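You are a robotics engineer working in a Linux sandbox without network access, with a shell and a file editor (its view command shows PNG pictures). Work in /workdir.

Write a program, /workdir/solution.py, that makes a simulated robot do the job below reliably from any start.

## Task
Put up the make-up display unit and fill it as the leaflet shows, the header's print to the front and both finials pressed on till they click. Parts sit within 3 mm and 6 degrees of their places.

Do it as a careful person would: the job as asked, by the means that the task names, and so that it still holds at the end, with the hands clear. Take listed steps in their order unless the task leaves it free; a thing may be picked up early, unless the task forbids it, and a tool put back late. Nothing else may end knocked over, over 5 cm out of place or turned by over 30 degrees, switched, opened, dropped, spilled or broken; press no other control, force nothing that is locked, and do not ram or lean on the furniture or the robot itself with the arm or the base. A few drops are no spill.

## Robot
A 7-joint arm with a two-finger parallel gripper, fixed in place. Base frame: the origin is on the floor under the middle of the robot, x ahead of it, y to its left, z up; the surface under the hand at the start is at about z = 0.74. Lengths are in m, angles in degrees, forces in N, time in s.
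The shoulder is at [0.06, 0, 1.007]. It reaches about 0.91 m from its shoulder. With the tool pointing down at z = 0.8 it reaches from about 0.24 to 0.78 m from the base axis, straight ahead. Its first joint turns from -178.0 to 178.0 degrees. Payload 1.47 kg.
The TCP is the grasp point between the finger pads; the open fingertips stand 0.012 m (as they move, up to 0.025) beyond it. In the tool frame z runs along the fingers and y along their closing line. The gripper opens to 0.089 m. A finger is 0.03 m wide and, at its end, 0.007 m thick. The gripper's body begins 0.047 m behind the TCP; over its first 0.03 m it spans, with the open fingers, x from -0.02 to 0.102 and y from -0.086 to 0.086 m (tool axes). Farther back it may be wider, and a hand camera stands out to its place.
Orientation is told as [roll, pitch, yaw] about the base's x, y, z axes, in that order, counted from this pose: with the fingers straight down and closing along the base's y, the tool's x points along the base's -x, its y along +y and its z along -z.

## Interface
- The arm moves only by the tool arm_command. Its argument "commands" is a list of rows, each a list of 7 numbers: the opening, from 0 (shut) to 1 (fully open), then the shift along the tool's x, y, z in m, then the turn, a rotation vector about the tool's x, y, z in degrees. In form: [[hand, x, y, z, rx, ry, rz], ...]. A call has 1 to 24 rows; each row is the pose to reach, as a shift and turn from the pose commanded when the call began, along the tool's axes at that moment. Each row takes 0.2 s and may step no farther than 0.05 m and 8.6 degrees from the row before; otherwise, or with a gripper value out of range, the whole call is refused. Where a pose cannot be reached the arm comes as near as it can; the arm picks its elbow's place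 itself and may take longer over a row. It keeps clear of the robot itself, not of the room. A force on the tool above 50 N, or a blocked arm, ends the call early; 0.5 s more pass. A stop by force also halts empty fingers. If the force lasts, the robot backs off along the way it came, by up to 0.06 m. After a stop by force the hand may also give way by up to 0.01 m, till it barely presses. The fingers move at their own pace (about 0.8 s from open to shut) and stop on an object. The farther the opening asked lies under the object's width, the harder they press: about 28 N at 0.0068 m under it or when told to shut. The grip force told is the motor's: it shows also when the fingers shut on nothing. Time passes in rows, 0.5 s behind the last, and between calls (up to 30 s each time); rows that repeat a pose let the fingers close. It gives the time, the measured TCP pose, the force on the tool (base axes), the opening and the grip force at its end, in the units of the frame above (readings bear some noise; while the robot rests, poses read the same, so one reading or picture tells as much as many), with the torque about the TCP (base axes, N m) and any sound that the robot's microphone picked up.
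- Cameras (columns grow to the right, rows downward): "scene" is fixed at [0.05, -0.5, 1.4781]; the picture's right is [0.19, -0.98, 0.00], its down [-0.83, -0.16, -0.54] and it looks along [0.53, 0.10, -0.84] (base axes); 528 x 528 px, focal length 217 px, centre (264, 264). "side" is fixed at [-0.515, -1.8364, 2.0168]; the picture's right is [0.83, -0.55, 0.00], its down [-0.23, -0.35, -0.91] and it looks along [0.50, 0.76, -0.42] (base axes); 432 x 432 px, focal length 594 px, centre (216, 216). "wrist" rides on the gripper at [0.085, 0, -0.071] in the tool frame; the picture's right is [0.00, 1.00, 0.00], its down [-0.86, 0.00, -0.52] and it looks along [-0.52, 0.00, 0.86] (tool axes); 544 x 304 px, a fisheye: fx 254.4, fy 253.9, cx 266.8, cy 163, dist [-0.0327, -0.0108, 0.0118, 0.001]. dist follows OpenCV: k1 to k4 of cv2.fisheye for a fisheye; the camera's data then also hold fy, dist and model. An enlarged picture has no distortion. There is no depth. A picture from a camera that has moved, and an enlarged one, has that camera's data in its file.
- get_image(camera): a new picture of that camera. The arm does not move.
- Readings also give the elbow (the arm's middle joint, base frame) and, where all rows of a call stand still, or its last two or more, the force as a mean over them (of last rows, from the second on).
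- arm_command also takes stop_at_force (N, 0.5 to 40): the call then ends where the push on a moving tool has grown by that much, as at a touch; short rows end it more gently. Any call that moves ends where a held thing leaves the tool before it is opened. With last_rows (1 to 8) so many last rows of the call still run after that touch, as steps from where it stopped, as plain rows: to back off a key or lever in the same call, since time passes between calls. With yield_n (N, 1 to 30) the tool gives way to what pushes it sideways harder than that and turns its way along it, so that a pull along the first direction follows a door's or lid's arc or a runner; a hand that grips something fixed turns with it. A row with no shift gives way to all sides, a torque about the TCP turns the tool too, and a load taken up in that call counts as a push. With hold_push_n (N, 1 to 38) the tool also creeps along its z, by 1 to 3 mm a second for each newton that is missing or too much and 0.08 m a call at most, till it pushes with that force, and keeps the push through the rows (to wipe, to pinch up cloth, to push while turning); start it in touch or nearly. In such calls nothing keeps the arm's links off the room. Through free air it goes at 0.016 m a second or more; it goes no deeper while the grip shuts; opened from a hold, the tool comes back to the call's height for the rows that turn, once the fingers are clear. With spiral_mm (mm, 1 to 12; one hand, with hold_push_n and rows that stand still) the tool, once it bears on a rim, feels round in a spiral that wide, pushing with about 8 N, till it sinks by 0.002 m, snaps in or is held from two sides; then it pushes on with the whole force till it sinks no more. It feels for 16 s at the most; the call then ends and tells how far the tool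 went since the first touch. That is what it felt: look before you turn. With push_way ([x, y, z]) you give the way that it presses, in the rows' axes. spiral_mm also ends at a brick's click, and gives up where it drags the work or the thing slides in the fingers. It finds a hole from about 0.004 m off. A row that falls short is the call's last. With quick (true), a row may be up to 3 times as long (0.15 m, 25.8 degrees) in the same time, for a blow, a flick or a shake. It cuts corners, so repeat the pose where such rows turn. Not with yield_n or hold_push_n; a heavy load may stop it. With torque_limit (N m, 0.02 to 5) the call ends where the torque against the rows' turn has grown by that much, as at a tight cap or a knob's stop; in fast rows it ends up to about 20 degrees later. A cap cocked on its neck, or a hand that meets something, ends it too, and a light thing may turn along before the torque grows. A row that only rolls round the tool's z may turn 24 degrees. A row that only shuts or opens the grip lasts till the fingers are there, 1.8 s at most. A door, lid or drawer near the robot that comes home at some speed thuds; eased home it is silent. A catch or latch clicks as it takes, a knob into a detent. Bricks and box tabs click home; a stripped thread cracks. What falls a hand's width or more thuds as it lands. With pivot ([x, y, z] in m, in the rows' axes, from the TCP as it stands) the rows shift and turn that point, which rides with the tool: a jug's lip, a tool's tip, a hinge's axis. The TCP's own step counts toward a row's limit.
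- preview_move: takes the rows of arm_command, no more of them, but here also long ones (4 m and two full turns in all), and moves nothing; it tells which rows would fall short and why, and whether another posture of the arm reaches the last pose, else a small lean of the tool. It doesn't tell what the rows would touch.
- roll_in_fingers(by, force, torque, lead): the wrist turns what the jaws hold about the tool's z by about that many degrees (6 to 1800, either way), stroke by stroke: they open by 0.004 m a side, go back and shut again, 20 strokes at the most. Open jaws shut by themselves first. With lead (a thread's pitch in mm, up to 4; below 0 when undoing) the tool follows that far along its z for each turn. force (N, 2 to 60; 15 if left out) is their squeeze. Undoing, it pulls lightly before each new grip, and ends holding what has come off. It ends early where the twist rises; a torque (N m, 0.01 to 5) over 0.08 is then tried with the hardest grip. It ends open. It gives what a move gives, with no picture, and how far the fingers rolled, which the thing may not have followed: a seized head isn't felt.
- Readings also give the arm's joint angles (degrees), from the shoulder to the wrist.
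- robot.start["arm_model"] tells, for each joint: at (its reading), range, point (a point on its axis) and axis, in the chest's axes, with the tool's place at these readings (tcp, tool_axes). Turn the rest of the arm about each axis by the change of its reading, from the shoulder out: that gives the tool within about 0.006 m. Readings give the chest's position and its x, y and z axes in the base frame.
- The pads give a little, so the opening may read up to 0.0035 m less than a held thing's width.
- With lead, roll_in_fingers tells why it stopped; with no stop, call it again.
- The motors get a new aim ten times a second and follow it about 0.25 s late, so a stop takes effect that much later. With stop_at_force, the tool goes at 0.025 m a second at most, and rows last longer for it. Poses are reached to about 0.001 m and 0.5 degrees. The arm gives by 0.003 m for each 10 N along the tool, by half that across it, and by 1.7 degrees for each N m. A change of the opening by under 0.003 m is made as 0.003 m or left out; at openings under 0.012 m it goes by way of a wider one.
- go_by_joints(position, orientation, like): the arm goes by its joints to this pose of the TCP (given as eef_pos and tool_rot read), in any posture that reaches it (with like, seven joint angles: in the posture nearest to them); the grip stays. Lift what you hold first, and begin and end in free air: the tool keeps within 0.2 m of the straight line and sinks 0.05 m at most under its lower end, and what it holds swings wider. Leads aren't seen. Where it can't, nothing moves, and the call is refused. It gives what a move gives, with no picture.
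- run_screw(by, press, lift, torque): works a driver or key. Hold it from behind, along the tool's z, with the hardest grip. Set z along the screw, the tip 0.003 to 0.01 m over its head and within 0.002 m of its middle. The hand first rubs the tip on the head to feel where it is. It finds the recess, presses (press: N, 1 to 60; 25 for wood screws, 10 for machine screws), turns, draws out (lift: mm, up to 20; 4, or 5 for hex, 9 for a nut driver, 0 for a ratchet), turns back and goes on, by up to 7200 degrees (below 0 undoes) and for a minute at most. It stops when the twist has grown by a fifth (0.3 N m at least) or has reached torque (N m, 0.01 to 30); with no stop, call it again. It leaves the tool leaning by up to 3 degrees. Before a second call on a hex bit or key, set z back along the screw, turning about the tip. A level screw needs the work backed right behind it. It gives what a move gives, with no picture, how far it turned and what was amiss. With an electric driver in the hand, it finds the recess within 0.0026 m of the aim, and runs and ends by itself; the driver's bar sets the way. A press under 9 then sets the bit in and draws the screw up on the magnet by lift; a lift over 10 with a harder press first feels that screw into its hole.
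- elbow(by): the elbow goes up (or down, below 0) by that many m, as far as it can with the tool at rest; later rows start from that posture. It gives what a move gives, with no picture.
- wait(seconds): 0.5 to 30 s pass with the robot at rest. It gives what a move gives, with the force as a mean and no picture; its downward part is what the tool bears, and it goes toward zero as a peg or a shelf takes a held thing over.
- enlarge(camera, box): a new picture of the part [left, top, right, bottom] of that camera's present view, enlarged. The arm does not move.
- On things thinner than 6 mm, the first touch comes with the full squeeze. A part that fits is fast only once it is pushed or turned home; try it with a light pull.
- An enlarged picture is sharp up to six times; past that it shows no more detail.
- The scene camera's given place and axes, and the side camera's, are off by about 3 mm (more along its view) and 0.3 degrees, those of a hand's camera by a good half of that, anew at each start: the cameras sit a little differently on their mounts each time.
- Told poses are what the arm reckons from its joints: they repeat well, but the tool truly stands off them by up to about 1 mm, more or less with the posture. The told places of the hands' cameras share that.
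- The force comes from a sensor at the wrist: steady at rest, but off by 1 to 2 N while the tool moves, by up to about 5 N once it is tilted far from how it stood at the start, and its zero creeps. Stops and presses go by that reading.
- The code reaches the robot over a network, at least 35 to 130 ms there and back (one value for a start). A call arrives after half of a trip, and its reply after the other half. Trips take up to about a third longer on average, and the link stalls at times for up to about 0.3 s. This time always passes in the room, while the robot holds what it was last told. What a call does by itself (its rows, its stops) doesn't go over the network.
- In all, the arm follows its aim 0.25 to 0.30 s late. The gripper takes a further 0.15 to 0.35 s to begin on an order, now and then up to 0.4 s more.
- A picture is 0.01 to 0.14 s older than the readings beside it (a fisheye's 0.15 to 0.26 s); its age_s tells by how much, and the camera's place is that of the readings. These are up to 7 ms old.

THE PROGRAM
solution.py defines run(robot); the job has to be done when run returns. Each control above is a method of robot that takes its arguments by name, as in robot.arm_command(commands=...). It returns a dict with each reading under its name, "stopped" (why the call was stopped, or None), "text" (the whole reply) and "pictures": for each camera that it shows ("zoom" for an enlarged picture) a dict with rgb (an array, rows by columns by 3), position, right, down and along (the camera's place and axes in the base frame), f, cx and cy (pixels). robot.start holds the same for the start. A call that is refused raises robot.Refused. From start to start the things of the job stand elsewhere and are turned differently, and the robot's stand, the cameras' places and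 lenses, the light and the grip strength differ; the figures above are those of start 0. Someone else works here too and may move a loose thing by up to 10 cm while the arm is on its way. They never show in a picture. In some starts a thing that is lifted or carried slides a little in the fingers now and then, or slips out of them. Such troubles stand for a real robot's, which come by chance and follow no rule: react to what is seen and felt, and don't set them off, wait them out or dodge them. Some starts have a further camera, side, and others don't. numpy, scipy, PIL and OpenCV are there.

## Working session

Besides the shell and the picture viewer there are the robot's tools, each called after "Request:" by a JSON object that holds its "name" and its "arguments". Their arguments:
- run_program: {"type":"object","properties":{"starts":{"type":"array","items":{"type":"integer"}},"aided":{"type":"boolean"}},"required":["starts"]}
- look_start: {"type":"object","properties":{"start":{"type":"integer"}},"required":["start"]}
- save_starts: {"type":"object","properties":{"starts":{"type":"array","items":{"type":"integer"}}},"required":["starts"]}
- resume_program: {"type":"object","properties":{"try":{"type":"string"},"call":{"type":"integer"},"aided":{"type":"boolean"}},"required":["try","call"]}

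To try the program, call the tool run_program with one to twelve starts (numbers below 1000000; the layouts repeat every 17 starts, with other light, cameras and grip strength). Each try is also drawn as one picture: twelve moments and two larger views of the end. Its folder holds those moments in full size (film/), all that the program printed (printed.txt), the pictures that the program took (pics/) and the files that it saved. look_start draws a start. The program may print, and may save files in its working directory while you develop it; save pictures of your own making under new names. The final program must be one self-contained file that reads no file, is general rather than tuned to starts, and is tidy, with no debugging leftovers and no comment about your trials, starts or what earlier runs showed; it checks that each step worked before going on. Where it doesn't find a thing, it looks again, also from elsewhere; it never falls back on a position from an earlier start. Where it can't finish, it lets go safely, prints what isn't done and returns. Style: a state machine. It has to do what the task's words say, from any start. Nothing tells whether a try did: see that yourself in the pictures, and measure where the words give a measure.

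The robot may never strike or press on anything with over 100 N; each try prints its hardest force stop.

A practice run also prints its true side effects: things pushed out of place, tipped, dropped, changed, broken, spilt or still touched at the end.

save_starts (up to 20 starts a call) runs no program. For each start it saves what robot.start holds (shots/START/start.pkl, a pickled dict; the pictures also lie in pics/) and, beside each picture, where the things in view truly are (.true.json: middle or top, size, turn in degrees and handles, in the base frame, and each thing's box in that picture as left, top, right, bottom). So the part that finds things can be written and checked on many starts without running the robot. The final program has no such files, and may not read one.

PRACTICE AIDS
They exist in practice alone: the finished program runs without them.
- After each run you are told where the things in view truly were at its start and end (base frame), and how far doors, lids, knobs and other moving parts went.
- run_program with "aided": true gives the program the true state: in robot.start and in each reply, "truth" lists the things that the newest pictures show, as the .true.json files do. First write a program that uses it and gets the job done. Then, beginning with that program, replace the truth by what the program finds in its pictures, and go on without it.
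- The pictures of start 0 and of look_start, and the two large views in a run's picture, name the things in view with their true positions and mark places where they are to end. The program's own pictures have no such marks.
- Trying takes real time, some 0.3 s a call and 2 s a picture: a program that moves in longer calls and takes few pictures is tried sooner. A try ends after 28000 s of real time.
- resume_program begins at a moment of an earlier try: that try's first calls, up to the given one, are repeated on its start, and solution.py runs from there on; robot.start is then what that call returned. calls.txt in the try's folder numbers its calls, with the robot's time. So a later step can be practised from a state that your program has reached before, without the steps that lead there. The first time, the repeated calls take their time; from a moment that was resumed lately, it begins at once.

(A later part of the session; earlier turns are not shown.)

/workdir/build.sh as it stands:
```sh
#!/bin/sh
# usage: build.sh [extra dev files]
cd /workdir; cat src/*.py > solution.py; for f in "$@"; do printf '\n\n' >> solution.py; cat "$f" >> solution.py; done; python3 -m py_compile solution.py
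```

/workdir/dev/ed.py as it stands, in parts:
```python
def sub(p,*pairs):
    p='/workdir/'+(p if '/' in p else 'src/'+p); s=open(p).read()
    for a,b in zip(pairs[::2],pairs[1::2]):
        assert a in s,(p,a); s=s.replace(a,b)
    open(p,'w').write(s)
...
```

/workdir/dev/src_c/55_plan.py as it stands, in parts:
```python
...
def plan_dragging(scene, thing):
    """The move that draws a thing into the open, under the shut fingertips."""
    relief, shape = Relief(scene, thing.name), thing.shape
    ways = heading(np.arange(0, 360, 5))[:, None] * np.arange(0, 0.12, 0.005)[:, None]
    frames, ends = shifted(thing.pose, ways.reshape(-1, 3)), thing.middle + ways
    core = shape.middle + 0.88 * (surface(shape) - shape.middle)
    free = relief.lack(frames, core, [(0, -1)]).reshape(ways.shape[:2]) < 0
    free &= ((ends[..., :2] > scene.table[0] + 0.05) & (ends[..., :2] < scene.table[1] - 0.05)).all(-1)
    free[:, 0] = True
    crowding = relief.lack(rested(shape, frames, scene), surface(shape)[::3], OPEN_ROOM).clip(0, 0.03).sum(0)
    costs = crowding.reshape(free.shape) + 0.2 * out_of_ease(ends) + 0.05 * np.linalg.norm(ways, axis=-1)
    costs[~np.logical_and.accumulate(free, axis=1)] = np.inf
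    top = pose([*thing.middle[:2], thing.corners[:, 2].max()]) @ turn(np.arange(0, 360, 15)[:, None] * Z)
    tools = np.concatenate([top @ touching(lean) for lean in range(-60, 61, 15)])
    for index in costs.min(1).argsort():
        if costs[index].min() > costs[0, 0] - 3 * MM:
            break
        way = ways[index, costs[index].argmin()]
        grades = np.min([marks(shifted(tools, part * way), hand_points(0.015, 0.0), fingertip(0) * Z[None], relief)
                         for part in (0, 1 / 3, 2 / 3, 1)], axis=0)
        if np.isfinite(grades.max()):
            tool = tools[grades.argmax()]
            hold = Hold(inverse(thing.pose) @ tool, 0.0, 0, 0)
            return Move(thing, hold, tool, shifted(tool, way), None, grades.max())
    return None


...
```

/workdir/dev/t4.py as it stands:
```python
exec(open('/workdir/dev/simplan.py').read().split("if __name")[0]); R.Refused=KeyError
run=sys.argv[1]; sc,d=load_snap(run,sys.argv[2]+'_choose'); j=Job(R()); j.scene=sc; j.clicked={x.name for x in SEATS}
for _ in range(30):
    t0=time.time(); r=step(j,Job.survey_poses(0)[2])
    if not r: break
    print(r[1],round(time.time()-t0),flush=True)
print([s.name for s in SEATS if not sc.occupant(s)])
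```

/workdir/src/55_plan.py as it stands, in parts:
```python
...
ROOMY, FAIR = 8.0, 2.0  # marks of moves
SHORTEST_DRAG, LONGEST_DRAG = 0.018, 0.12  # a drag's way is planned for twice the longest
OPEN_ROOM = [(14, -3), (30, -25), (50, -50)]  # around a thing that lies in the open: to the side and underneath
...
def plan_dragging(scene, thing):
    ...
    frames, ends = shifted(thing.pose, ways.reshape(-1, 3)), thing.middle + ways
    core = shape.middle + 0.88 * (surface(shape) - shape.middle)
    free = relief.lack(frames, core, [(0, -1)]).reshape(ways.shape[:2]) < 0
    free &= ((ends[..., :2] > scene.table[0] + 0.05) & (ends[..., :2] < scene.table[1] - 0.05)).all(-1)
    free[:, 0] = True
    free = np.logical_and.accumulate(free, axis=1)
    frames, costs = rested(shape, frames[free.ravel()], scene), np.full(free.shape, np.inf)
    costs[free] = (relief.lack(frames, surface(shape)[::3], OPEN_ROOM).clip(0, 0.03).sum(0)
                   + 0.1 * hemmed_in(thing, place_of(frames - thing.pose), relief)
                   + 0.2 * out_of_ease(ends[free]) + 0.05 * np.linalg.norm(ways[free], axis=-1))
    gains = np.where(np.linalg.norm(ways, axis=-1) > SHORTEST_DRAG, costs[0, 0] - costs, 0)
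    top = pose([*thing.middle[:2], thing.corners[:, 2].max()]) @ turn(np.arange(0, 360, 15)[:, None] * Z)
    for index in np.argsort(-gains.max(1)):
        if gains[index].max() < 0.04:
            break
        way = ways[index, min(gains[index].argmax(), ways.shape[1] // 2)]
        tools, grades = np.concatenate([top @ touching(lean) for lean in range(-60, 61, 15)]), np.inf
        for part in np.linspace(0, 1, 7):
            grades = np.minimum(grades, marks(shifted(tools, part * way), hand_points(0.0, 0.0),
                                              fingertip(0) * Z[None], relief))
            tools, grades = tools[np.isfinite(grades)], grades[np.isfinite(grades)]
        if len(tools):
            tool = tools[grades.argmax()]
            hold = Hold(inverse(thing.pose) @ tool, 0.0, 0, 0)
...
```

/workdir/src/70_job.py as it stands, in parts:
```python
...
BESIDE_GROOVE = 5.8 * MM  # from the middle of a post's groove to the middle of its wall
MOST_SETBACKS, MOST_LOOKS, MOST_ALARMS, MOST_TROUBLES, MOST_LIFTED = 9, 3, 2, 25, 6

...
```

```bash
cat /tmp/bash_jobs.1000/e9106efcdb1d/stdout | tail -n +3
```

```text
/tmp/s3.txt:0 of 9 fail
/tmp/s3t.txt:93 L12 right finial tilt 144 at [-1. 30. 37.] 25s FAIL []
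/tmp/s3t.txt:98 L13 left post tilt 90 at [-16.  31.  35.] 29s FAIL ['left post>DRAG[  0. 120.] m0.7 l0']
/tmp/s3t.txt:101 L14 orange lipstick tilt 90 at [-22.  31.  33.] 25s FAIL ['orange lipstick>DRAG[-10. 120.] m1.5 l0']
/tmp/s3t.txt:3 of 60 fail
['right finial']
```

```bash
cd /workdir; python3 - <<'EOF'
exec(open('/workdir/dev/ed.py').read())
sub('55_plan.py','''SHORTEST_DRAG, LONGEST_DRAG = 0.018, 0.12  # a drag's way is planned for twice the longest''','''LONGEST_DRAG = 0.12  # a drag's way is planned for twice that
HEMMED_IN, LEAST_GAIN = 0.1, 0.04  # the cost of a place without room for the hand, and what a drag has to save''',
'''    gains = np.where(np.linalg.norm(ways, axis=-1) > SHORTEST_DRAG, costs[0, 0] - costs, 0)
''','','''    for index in np.argsort(-gains.max(1)):
        if gains[index].max() < 0.04:
            break
        way = ways[index, min(gains[index].argmax(), ways.shape[1] // 2)]''','''    for index in costs.min(1).argsort():
        if costs[index].min() > costs[0, 0] - LEAST_GAIN:
            break
        way = ways[index, min(costs[index].argmin(), ways.shape[1] // 2)]''','+ 0.1 * hemmed_in','+ HEMMED_IN * hemmed_in')
sub('70_job.py','= 9, 3, 2, 25, 6','= 9, 3, 2, 25, 9')
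EOF
(timeout 1100 python3 dev/t4.py 063_start1026 '04[6-9]?' > /tmp/t4.txt 2>&1 &  TROUGH=1 timeout 1100 python3 dev/simdrop2.py test 100 > /tmp/t5.txt; wait); cat /tmp/t4.txt /tmp/t5.txt
```

```text
dark bottle>up m11.2 l0 163
brown lipstick>up m9.3 l0 89
right finial>DRAG[115.  -3.] m-1.2 l0 15
right finial>up m6.6 l15 1
brown lipstick m9.3 l0 1
dark bottle m11.2 l0 1
right finial m11.9 l0 1
[]
100 L13 left finial tilt 0 at [-6. 33. 34.] 192s FAIL []
1 of 1 fail
```

```bash
cd /workdir; cat dev/mkresume.py; ls runs/063_start1026/dbg | grep -e '^044'; sed -n 440,447p runs/063_start1026/calls.txt
```

```text
import sys,base64,glob
run,n=sys.argv[1],int(sys.argv[2]); f=sorted(glob.glob(f'/workdir/runs/{run}/dbg/{n:04d}_{sys.argv[3]}.pkl'))[0]
open('/workdir/dev/_resume.py','w').write(f"""import base64 as _b64
_S=_pickle.loads(_b64.b64decode({base64.b64encode(open(f,'rb').read())!r}))
_init=Job.__init__
def _ji(self,robot):
    _init(self,robot); sc=self.scene; th,sc.table,sc.heap=_S['scene']; sc.grey=_S['grey']; robot.n={n}
    for n,(k,P,paint,h) in th.items(): sc.put(Thing(n,HOLDER_MAT if h else SHAPES[k],P,paint))
    self.arm.mount,self.arm.grip,self.arm.opening=_S['mount'],_S['grip'],_S['opening']; m=_S['move']
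    if 'eef_pos' not in robot.start: self.arm.reply=robot.wait(seconds=0.5)
    if m: self.move=Move(Thing(m['thing'][0],SHAPES[m['thing'][1]],*m['thing'][2:]),Hold(*m['hold']),m['pick'],m['place'],next((s for s in SEATS if s.name==m['seat']),None),0)
    self.arm.wide_view()
Job.__init__=_ji
Job.start=lambda self: State.{sys.argv[3].upper()}
""")
0444_recover.pkl
0445_survey.pkl
440 651.5 s arm_command
441 655.3 s arm_command
442 657.8 s arm_command
443 659.4 s arm_command
444 660.8 s arm_command
445 661.6 s arm_command
446 663.1 s arm_command
447 666.5 s arm_command
```

```bash
cd /workdir; python3 dev/mkresume.py 063_start1026 445 survey; echo "_j2=Job.__init__
def _j3(self,r): _j2(self,r); self.clicked.add('left finial')
Job.__init__=_j3" >> dev/_resume.py; ./build.sh dev/rec.py dev/trace.py dev/_resume.py
```

```text
(no output)
```

Request:
{"name": "resume_program", "arguments": {"try": "063_start1026", "call": 445}}

```text
start 1026: the program ran to its end; ended at 2163 s after 819 calls; force stops 0; side effects: none; picture: runs/064_start1026/film.png
truly, at the start (base frame, m): tester unit base middle [0.602, -0.102, 0.763], turned -2.0 degrees; lipstick rail middle [0.492, 0.154, 0.764], turned -8.0 degrees; beige tester lipstick middle [0.57, 0.313, 0.785], turned 162.0 degrees; pink tester lipstick middle [0.693, 0.13, 0.785], turned -121.0 degrees; orange tester lipstick middle [0.71, 0.248, 0.777], turned 149.0 degrees; red tester lipstick middle [0.61, 0.276, 0.785], turned 90.0 degrees; purple tester lipstick middle [0.705, 0.035, 0.749], turned 97.0 degrees; brown tester lipstick middle [0.562, 0.262, 0.785], turned 54.0 degrees; pink shadow pot middle [0.533, -0.457, 0.76], turned -84.0 degrees; gold shadow pot middle [0.5, -0.306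, 0.76], turned 95.0 degrees; teal shadow pot middle [0.478, -0.503, 0.758], turned -176.0 degrees; purple shadow pot middle [0.47, -0.436, 0.758], turned 88.0 degrees; light foundation bottle middle [0.64, -0.377, 0.792], turned -117.0 degrees; dark foundation bottle middle [0.574, -0.515, 0.792], turned 77.0 degrees; grooved post middle [0.608, -0.314, 0.818], turned -84.0 degrees; grooved post middle [0.629, -0.513, 0.818], turned -84.0 degrees
truly, at the end (base frame, m): tester unit base middle [0.602, -0.102, 0.763], turned -2.0 degrees; lipstick rail middle [0.602, -0.106, 0.769], turned -2.0 degrees; beige tester lipstick middle [0.533, -0.104, 0.798], turned 88.0 degrees; pink tester lipstick middle [0.561, -0.105, 0.798], turned -92.0 degrees; orange tester lipstick middle [0.589, -0.106, 0.798], turned -2.0 degrees; red tester lipstick middle [0.617, -0.107, 0.798], turned -2.0 degrees; purple tester lipstick middle [0.645, -0.108, 0.798], turned 88.0 degrees; brown tester lipstick middle [0.673, -0.109, 0.798], turned -2.0 degrees; pink shadow pot middle [0.51, -0.163, 0.766], turned -106.0 degrees; gold shadow pot middle [0.571, -0.165, 0.766], turned 70.0 degrees; teal shadow pot middle [0.631, -0.166, 0.766], turned 117.0 degrees; purple shadow pot middle [0.69, -0.168, 0.766], turned 21.0 degrees; light foundation bottle middle [0.491, -0.103, 0.797], turned -102.0 degrees; dark foundation bottle middle [0.499, 0.255, 0.792], turned -178.0 degrees; grooved post middle [0.499, -0.03, 0.823], turned -2.0 degrees; grooved post middle [0.709, -0.037, 0.823], turned 179.0 degrees
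Not in place: dark bottle, right finial
```

```bash
cd /workdir; cp dev/final_c.py solution.py; grep -e 'right finial \[' -e '!!' -e plan -e hold_push -e "stop_at_force': 3.0.*w0.0 " runs/064_start1026/log.txt | sed "s/'push_way': \[[^]]*\],//" | cut -c1-230
```

```text
     right finial [617. -71. 764.] tilt 0.0 yaw -44.0
   plan dark bottle -> None mark 11.2 lean 0 w 0.022600000000000002 grip [ 0.  0. 88.] q7 22/1 cpu 149.3
   plan brown lipstick -> None mark 9.3 lean 0 w 0.019 grip [ 0.  0. 67.] q7 -8/1 cpu 88.4
   plan right finial -> None mark -1.2 lean 0 w 0.0 grip [-3.  3. 47.] q7 66/73 cpu 14.9
   locate right finial [617.  -71.3 764. ] tilt 0.0 yaw -44.0 moved [-0.1 -0.3 -0. ] share 0.73/0.73/19
   locate right finial [617.  -71.3 764. ] tilt 0.0 yaw -44.0 moved [0. 0. 0.] share 0.00/0.00/0
#520 arm_command {'stop_at_force': 3.0, 'n': 12, 'last': [0.0, 0.0045, 0.0001, 0.0167, 0.196, 0.099, -0.386]} -> t810.9 p[0.6179, -0.0674, 0.8109] r[-0.1, -15.1, 90.2] F[-0.2, 0.5, 0.6] w0.0 q[-12, 31, 0, 102, 19, 52, 66] stop=sto
#521 arm_command {'hold_push_n': 4.0,  'n': 24, 'last': [0.0, 0.003, -0.115, -0.0006, 0.0, 0.0, 0.0]} -> t816.3 p[0.7319, -0.0707, 0.8082] r[-0.1, -15.1, 90.2] F[-1.2, -0.1, 3.2] w0.0 q[-11, 54, 0, 62, 16, 67, 72] stop=None | join
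     right finial [644.1 -71.  764. ] tilt 0.0 yaw -94.8
   plan right finial -> None mark -0.4 lean 0 w 0.0 grip [-4. -0. 47.] q7 -112/-119 cpu 14.0
   locate right finial [644.5 -71.1 764. ] tilt 0.0 yaw -94.8 moved [ 0.4 -0.1  0. ] share 0.88/0.88/36
   locate right finial [644.5 -71.1 764. ] tilt 0.0 yaw -94.8 moved [0. 0. 0.] share 0.00/0.00/0
#560 arm_command {'stop_at_force': 3.0, 'n': 12, 'last': [0.0, -0.0034, -0.0015, 0.0174, -0.0403, -0.005, -0.2946]} -> t873.8 p[0.6447, -0.0677, 0.8112] r[-0.1, 15.0, -90.3] F[0.0, 0.6, 1.1] w0.0 q[-20, 36, 10, 95, 11, 54, -108] s
#561 arm_command {'hold_push_n': 4.0,  'n': 24, 'last': [0.0, 0.0025, -0.1204, 0.0009, 0.0, 0.0, 0.0]} -> t879.2 p[0.5257, -0.0656, 0.808] r[0.2, 14.9, -89.7] F[2.7, -0.4, 4.3] w0.0 q[-25, 17, 12, 125, 16, 43, -116] stop=None | jo
     right finial [609.7 -70.1 764. ] tilt 0.0 yaw 49.5
   plan right finial -> None mark 1.9 lean 0 w 0.0 grip [ 3.  2. 47.] q7 66/72 cpu 14.6
   locate right finial [609.7 -70.4 763.9] tilt 0.0 yaw 49.5 moved [-0.1 -0.3 -0.1] share 0.75/0.75/31
   locate right finial [609.7 -70.2 763.9] tilt 0.0 yaw 49.5 moved [0.  0.2 0. ] share 0.69/0.69/16
#600 arm_command {'stop_at_force': 3.0, 'n': 13, 'last': [0.0, 0.0046, 0.0011, 0.0174, -0.4412, 0.0944, -0.1966]} -> t939.3 p[0.6097, -0.0663, 0.811] r[0.0, -14.9, 90.1] F[0.1, 0.7, 1.1] w0.0 q[-33, 31, 24, 105, 3, 49, 76] stop=st
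#601 arm_command {'hold_push_n': 4.0,  'n': 24, 'last': [0.0, 0.0132, -0.1193, -0.0035, 0.0, 0.0, 0.0]} -> t944.8 p[0.7289, -0.0804, 0.8058] r[0.0, -15.0, 90.2] F[-1.3, -0.1, 3.3] w0.0 q[-22, 56, 19, 63, -1, 66, 79] stop=None | jo
     right finial [628.3 -70.4 764. ] tilt 0.0 yaw 70.8
   plan right finial -> None mark 2.4 lean 0 w 0.0 grip [ 4.  1. 47.] q7 67/72 cpu 15.6
   locate right finial [628.4 -70.4 764. ] tilt 0.0 yaw 70.8 moved [0.2 0.  0.1] share 0.67/0.68/23
   locate right finial [628.4 -70.4 764. ] tilt 0.0 yaw 70.8 moved [0. 0. 0.] share 0.50/0.50/6
#640 arm_command {'stop_at_force': 3.0, 'n': 12, 'last': [0.0, 0.0053, -0.0004, 0.0167, 0.0704, 0.3986, -0.4822]} -> t1004.1 p[0.629, -0.0671, 0.8112] r[0.2, -15.4, 90.1] F[0.4, 0.3, 0.9] w0.0 q[-2, 33, -12, 98, 26, 56, 62] stop=s
#641 arm_command {'hold_push_n': 4.0,  'n': 24, 'last': [0.0, 0.0111, -0.0992, -0.0034, 0.0, 0.0, 0.0]} -> t1009.5 p[0.7271, -0.0782, 0.8062] r[0.3, -15.0, 90.1] F[-0.3, 0.1, 1.2] w0.0 q[-5, 54, -11, 63, 25, 69, 68] stop=None | jo
     right finial [665.3 -72.9 764. ] tilt 0.0 yaw 40.7
   plan right finial -> None mark 3.8 lean 0 w 0.0 grip [ 3.  3. 47.] q7 69/71 cpu 16.3
   locate right finial [665.4 -73.3 764. ] tilt 0.0 yaw 40.7 moved [ 0.2 -0.4 -0. ] share 0.75/0.73/42
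   locate right finial [665.2 -73.1 764. ] tilt 0.0 yaw 40.7 moved [-0.3  0.2  0. ] share 0.74/0.70/34
#680 arm_command {'stop_at_force': 3.0, 'n': 12, 'last': [0.0, 0.0047, 0.0003, 0.0168, -0.0419, -0.0074, 0.0882]} -> t1066.9 p[0.6657, -0.0695, 0.8111] r[-0.1, -14.9, 90.1] F[0.4, 0.2, 1.1] w0.0 q[-2, 40, -13, 88, 27, 59, 63] stop
#681 arm_command {'hold_push_n': 4.0,  'n': 24, 'last': [0.0, 0.0177, -0.0625, -0.0046, 0.0, 0.0, 0.0]} -> t1072.3 p[0.7278, -0.0882, 0.7979] r[-0.1, -15.0, 90.1] F[0.5, 0.3, 0.7] w0.0 q[-6, 56, -12, 62, 26, 68, 66] stop=None | jo
     right finial [691.6 -79.5 764. ] tilt 0.0 yaw -161.2
   plan right finial -> None mark 2.0 lean 0 w 0.0 grip [-0. -4. 47.] q7 57/58 cpu 18.2
   locate right finial [691.9 -79.5 763.9] tilt 0.0 yaw -161.2 moved [ 0.3 -0.  -0.1] share 0.78/0.74/45
   locate right finial [691.8 -79.7 763.9] tilt 0.0 yaw -161.2 moved [-0.2 -0.3 -0. ] share 0.76/0.72/33
#720 arm_command {'stop_at_force': 3.0, 'n': 13, 'last': [0.0, 0.0049, -0.0001, 0.0172, -0.162, -0.0059, 0.0933]} -> t1132.6 p[0.6905, -0.0766, 0.8109] r[-0.2, -14.9, 105.1] F[0.5, 0.3, 0.9] w0.0 q[-4, 48, -11, 72, 23, 68, 53] sto
#721 arm_command {'hold_push_n': 4.0,  'n': 24, 'last': [0.0, 0.0375, -0.031, -0.0099, 0.0, 0.0, 0.0]} -> t1138.0 p[0.7309, -0.1046, 0.7914] r[-0.3, -15.0, 105.1] F[-1.9, 2.0, 5.3] w0.0 q[-9, 63, -10, 48, 22, 77, 54] stop=None | j
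     right finial [694.9 -80.1 764. ] tilt 0.0 yaw -161.2
   plan right finial -> None mark 2.0 lean 0 w 0.0 grip [-0. -4. 47.] q7 57/57 cpu 19.0
   locate right finial [695.4 -80.1 763.9] tilt 0.0 yaw -161.2 moved [ 0.5  0.  -0. ] share 0.80/0.79/47
   locate right finial [695.  -80.3 764. ] tilt 0.0 yaw -161.2 moved [-0.4 -0.2  0.1] share 0.77/0.73/35
#760 arm_command {'stop_at_force': 3.0, 'n': 12, 'last': [0.0, 0.0046, -0.0002, 0.0171, -0.1638, 0.0978, 0.0937]} -> t1196.2 p[0.694, -0.0767, 0.8109] r[-0.1, -15.1, 105.1] F[0.1, 0.7, 1.2] w0.0 q[-5, 49, -10, 71, 23, 69, 53] stop
#761 arm_command {'hold_push_n': 4.0,  'n': 24, 'last': [0.0, 0.0337, -0.019, -0.0091, 0.0, 0.0, 0.0]} -> t1201.7 p[0.7215, -0.1054, 0.7971] r[-0.1, -15.1, 105.1] F[0.6, 0.4, 0.4] w0.0 q[-9, 60, -10, 54, 22, 76, 53] stop=None | jo
     right finial [697.5 -81.4 764. ] tilt 0.0 yaw -161.2
   plan right finial -> None mark 3.5 lean 0 w 0.0 grip [-3. -3. 47.] q7 97/96 cpu 21.7
   locate right finial [697.6 -81.5 763.9] tilt 0.0 yaw -161.2 moved [ 0.1 -0.1 -0.1] share 0.82/0.81/45
   locate right finial [697.6 -81.7 763.9] tilt 0.0 yaw -161.2 moved [-0.  -0.2  0.1] share 0.77/0.77/34
#800 arm_command {'stop_at_force': 3.0, 'n': 12, 'last': [0.0, 0.0045, 0.0007, 0.0172, -0.1887, -0.2974, 0.101]} -> t1265.9 p[0.7004, -0.0779, 0.8112] r[-0.3, -14.8, 60.2] F[0.5, 0.4, 0.9] w0.0 q[1, 42, -15, 87, 31, 52, 90] stop=s
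#801 arm_command {'hold_push_n': 4.0,  'n': 24, 'last': [0.0, 0.015, -0.0311, -0.0038, 0.0, 0.0, 0.0]} -> t1271.3 p[0.7189, -0.1079, 0.81] r[-0.1, -15.1, 60.1] F[-0.1, -1.0, 2.9] w0.0 q[-3, 47, -15, 78, 31, 56, 90] stop=None | joi
     right finial [ 711.5 -107.   757.4] tilt 1.9 yaw 112.9
   plan brown lipstick -> brown lipstick mark 9.3 lean 0 w 0.019 grip [ 0.  0. 67.] q7 1/-8 cpu 51.7
     right finial [ 711.5 -107.   757.4] tilt 1.9 yaw 112.9
   plan dark bottle -> None mark 13.1 lean 0 w 0.029 grip [ 0.  0. 48.] q7 0/0 cpu 37.5
     right finial [ 711.5 -107.   757.4] tilt 1.9 yaw 112.9
   plan dark bottle -> None mark 13.1 lean 0 w 0.029 grip [ 0.  0. 48.] q7 0/0 cpu 24.0
     right finial [ 711.5 -107.   757.4] tilt 1.9 yaw 112.9
   plan dark bottle -> None mark 13.1 lean 0 w 0.029 grip [ 0.  0. 48.] q7 -0/0 cpu 22.3
     right finial [ 711.5 -107.   757.4] tilt 1.9 yaw 112.9
   plan dark bottle -> None mark 13.1 lean 0 w 0.029 grip [ 0.  0. 48.] q7 -0/0 cpu 22.9
     right finial [ 711.5 -107.   757.4] tilt 1.9 yaw 112.9
   plan dark bottle -> None mark 13.1 lean 0 w 0.029 grip [ 0.  0. 48.] q7 0/0 cpu 22.2
     right finial [ 711.5 -107.   757.4] tilt 1.9 yaw 112.9
   plan dark bottle -> None mark 13.1 lean 0 w 0.029 grip [ 0.  0. 48.] q7 0/0 cpu 22.3
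     right finial [ 711.5 -107.   757.4] tilt 1.9 yaw 112.9
   plan dark bottle -> None mark 13.1 lean 0 w 0.029 grip [ 0.  0. 48.] q7 0/0 cpu 21.6
     right finial [ 711.5 -107.   757.4] tilt 1.9 yaw 112.9
   plan dark bottle -> None mark 13.1 lean 0 w 0.029 grip [ 0.  0. 48.] q7 0/0 cpu 20.4
     right finial [ 711.5 -107.   757.4] tilt 1.9 yaw 112.9
```

```bash
cd /workdir && ls && ls src dev && cat build.sh && diff -rq src dev/src_c; wc -l src/*.py solution.py
```

```text
__pycache__
build.sh
crop.py
dev
lg.sh
pics
runs
shots
solution.py
src
start0
sv
tr.sh
truth_all.txt
v
dev:
_resume.py
beta.py
cal4.py
cal5.py
calib.py
calib2.py
calib3.py
callpics.py
cand.py
cand_c.py
cand_d.py
cmp.py
collect2.py
collect_closeups.py
collect_posts.py
collect_run.py
common.py
crops.py
det.py
det2.py
ed.py
ends.py
ends2.py
evi.py
fin.py
final_a.py
final_b.py
final_c.py
fincases.py
fixsum.py
fixt.py
full.py
grid.py
heldtest.py
hplan.py
hw.pk
hw.py
hw2.py
inject.py
inject2.py
lastscene.py
leaf.py
leaf2.py
leaf3.py
leaf4.py
leaf5.py
lib0.py
lib1.py
mkresume.py
mos.py
mount0.pkl
noop.py
oldsv.py
ortho.py
pics.py
pin1.py
pin2.py
pin3.py
pin4.py
pin5.py
pin6.py
plan.py
q3.py
rec.py
recal.py
rep266.py
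reseed.py
resurvey.py
show.py
simdrop.py
simdrop2.py
simplan.py
slips.py
src_a
src_b
src_c
stack.py
stats.py
sview.py
sweep.py
t1.py
t2.py
t3.py
t4.py
trace.py
why.py
why2.py
worms.py
zoomtest.py

src:
10_geometry.py
20_shapes.py
25_parts.py
30_view.py
40_find.py
45_scene.py
50_reach.py
55_plan.py
60_arm.py
70_job.py
#!/bin/sh
# usage: build.sh [extra dev files]
cd /workdir; cat src/*.py > solution.py; for f in "$@"; do printf '\n\n' >> solution.py; cat "$f" >> solution.py; done; python3 -m py_compile solution.py
Files src/25_parts.py and dev/src_c/25_parts.py differ
Files src/40_find.py and dev/src_c/40_find.py differ
Files src/45_scene.py and dev/src_c/45_scene.py differ
Files src/55_plan.py and dev/src_c/55_plan.py differ
Files src/70_job.py and dev/src_c/70_job.py differ
   101 src/10_geometry.py
   165 src/20_shapes.py
   147 src/25_parts.py
   261 src/30_view.py
   410 src/40_find.py
   308 src/45_scene.py
   205 src/50_reach.py
   287 src/55_plan.py
   153 src/60_arm.py
   576 src/70_job.py
  2558 solution.py
  5171 total
```

```bash
cd /workdir && grep -n "plan_freeing\|MOST_SETBACKS\|setbacks\|wedged" src/*.py
```

```text
src/70_job.py:19:MOST_SETBACKS, MOST_LOOKS, MOST_ALARMS, MOST_TROUBLES, MOST_LIFTED = 9, 3, 2, 25, 9
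src/70_job.py:52:        self.wedged = set()  # the fallen things around which room is being made
src/70_job.py:53:        self.setbacks, self.alarms = Counter(), Counter()  # by the things' names
src/70_job.py:66:                    self.setbacks[self.move.thing.name] += 1
src/70_job.py:93:            if self.move and self.setbacks[self.move.thing.name] < MOST_SETBACKS:
src/70_job.py:102:                 if t.kind in PURCHASES and t not in placed and self.setbacks[t.name] < MOST_SETBACKS]
src/70_job.py:106:            self.move = (self.plan_freeing(t for t in loose if t.name in self.wedged) or self.plan(pairs, loose)
src/70_job.py:107:                         or self.plan_freeing(t for t in dict(pairs) if self.surveyed and t.kind != "header"))
src/70_job.py:125:                self.setbacks[thing.name] += 1
src/70_job.py:138:        self.setbacks[thing.name] += 1
src/70_job.py:250:        self.setbacks[self.move.thing.name] += 1
src/70_job.py:252:        if self.setbacks[self.move.thing.name] % 3 == 0:
src/70_job.py:272:        self.wedged.discard(move.thing.name)
src/70_job.py:280:            self.setbacks[thing.name] += 1
src/70_job.py:295:            self.setbacks[thing.name] += 2
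src/70_job.py:354:        if all(move.mark < FAIR - 2 * self.setbacks[move.thing.name] for move in moves):
src/70_job.py:374:    def plan_freeing(self, things):
src/70_job.py:386:                    self.wedged.add(thing.name)
src/70_job.py:388:            self.wedged.discard(thing.name)
src/70_job.py:394:                and self.setbacks[thing.name] < MOST_SETBACKS / 2)
```

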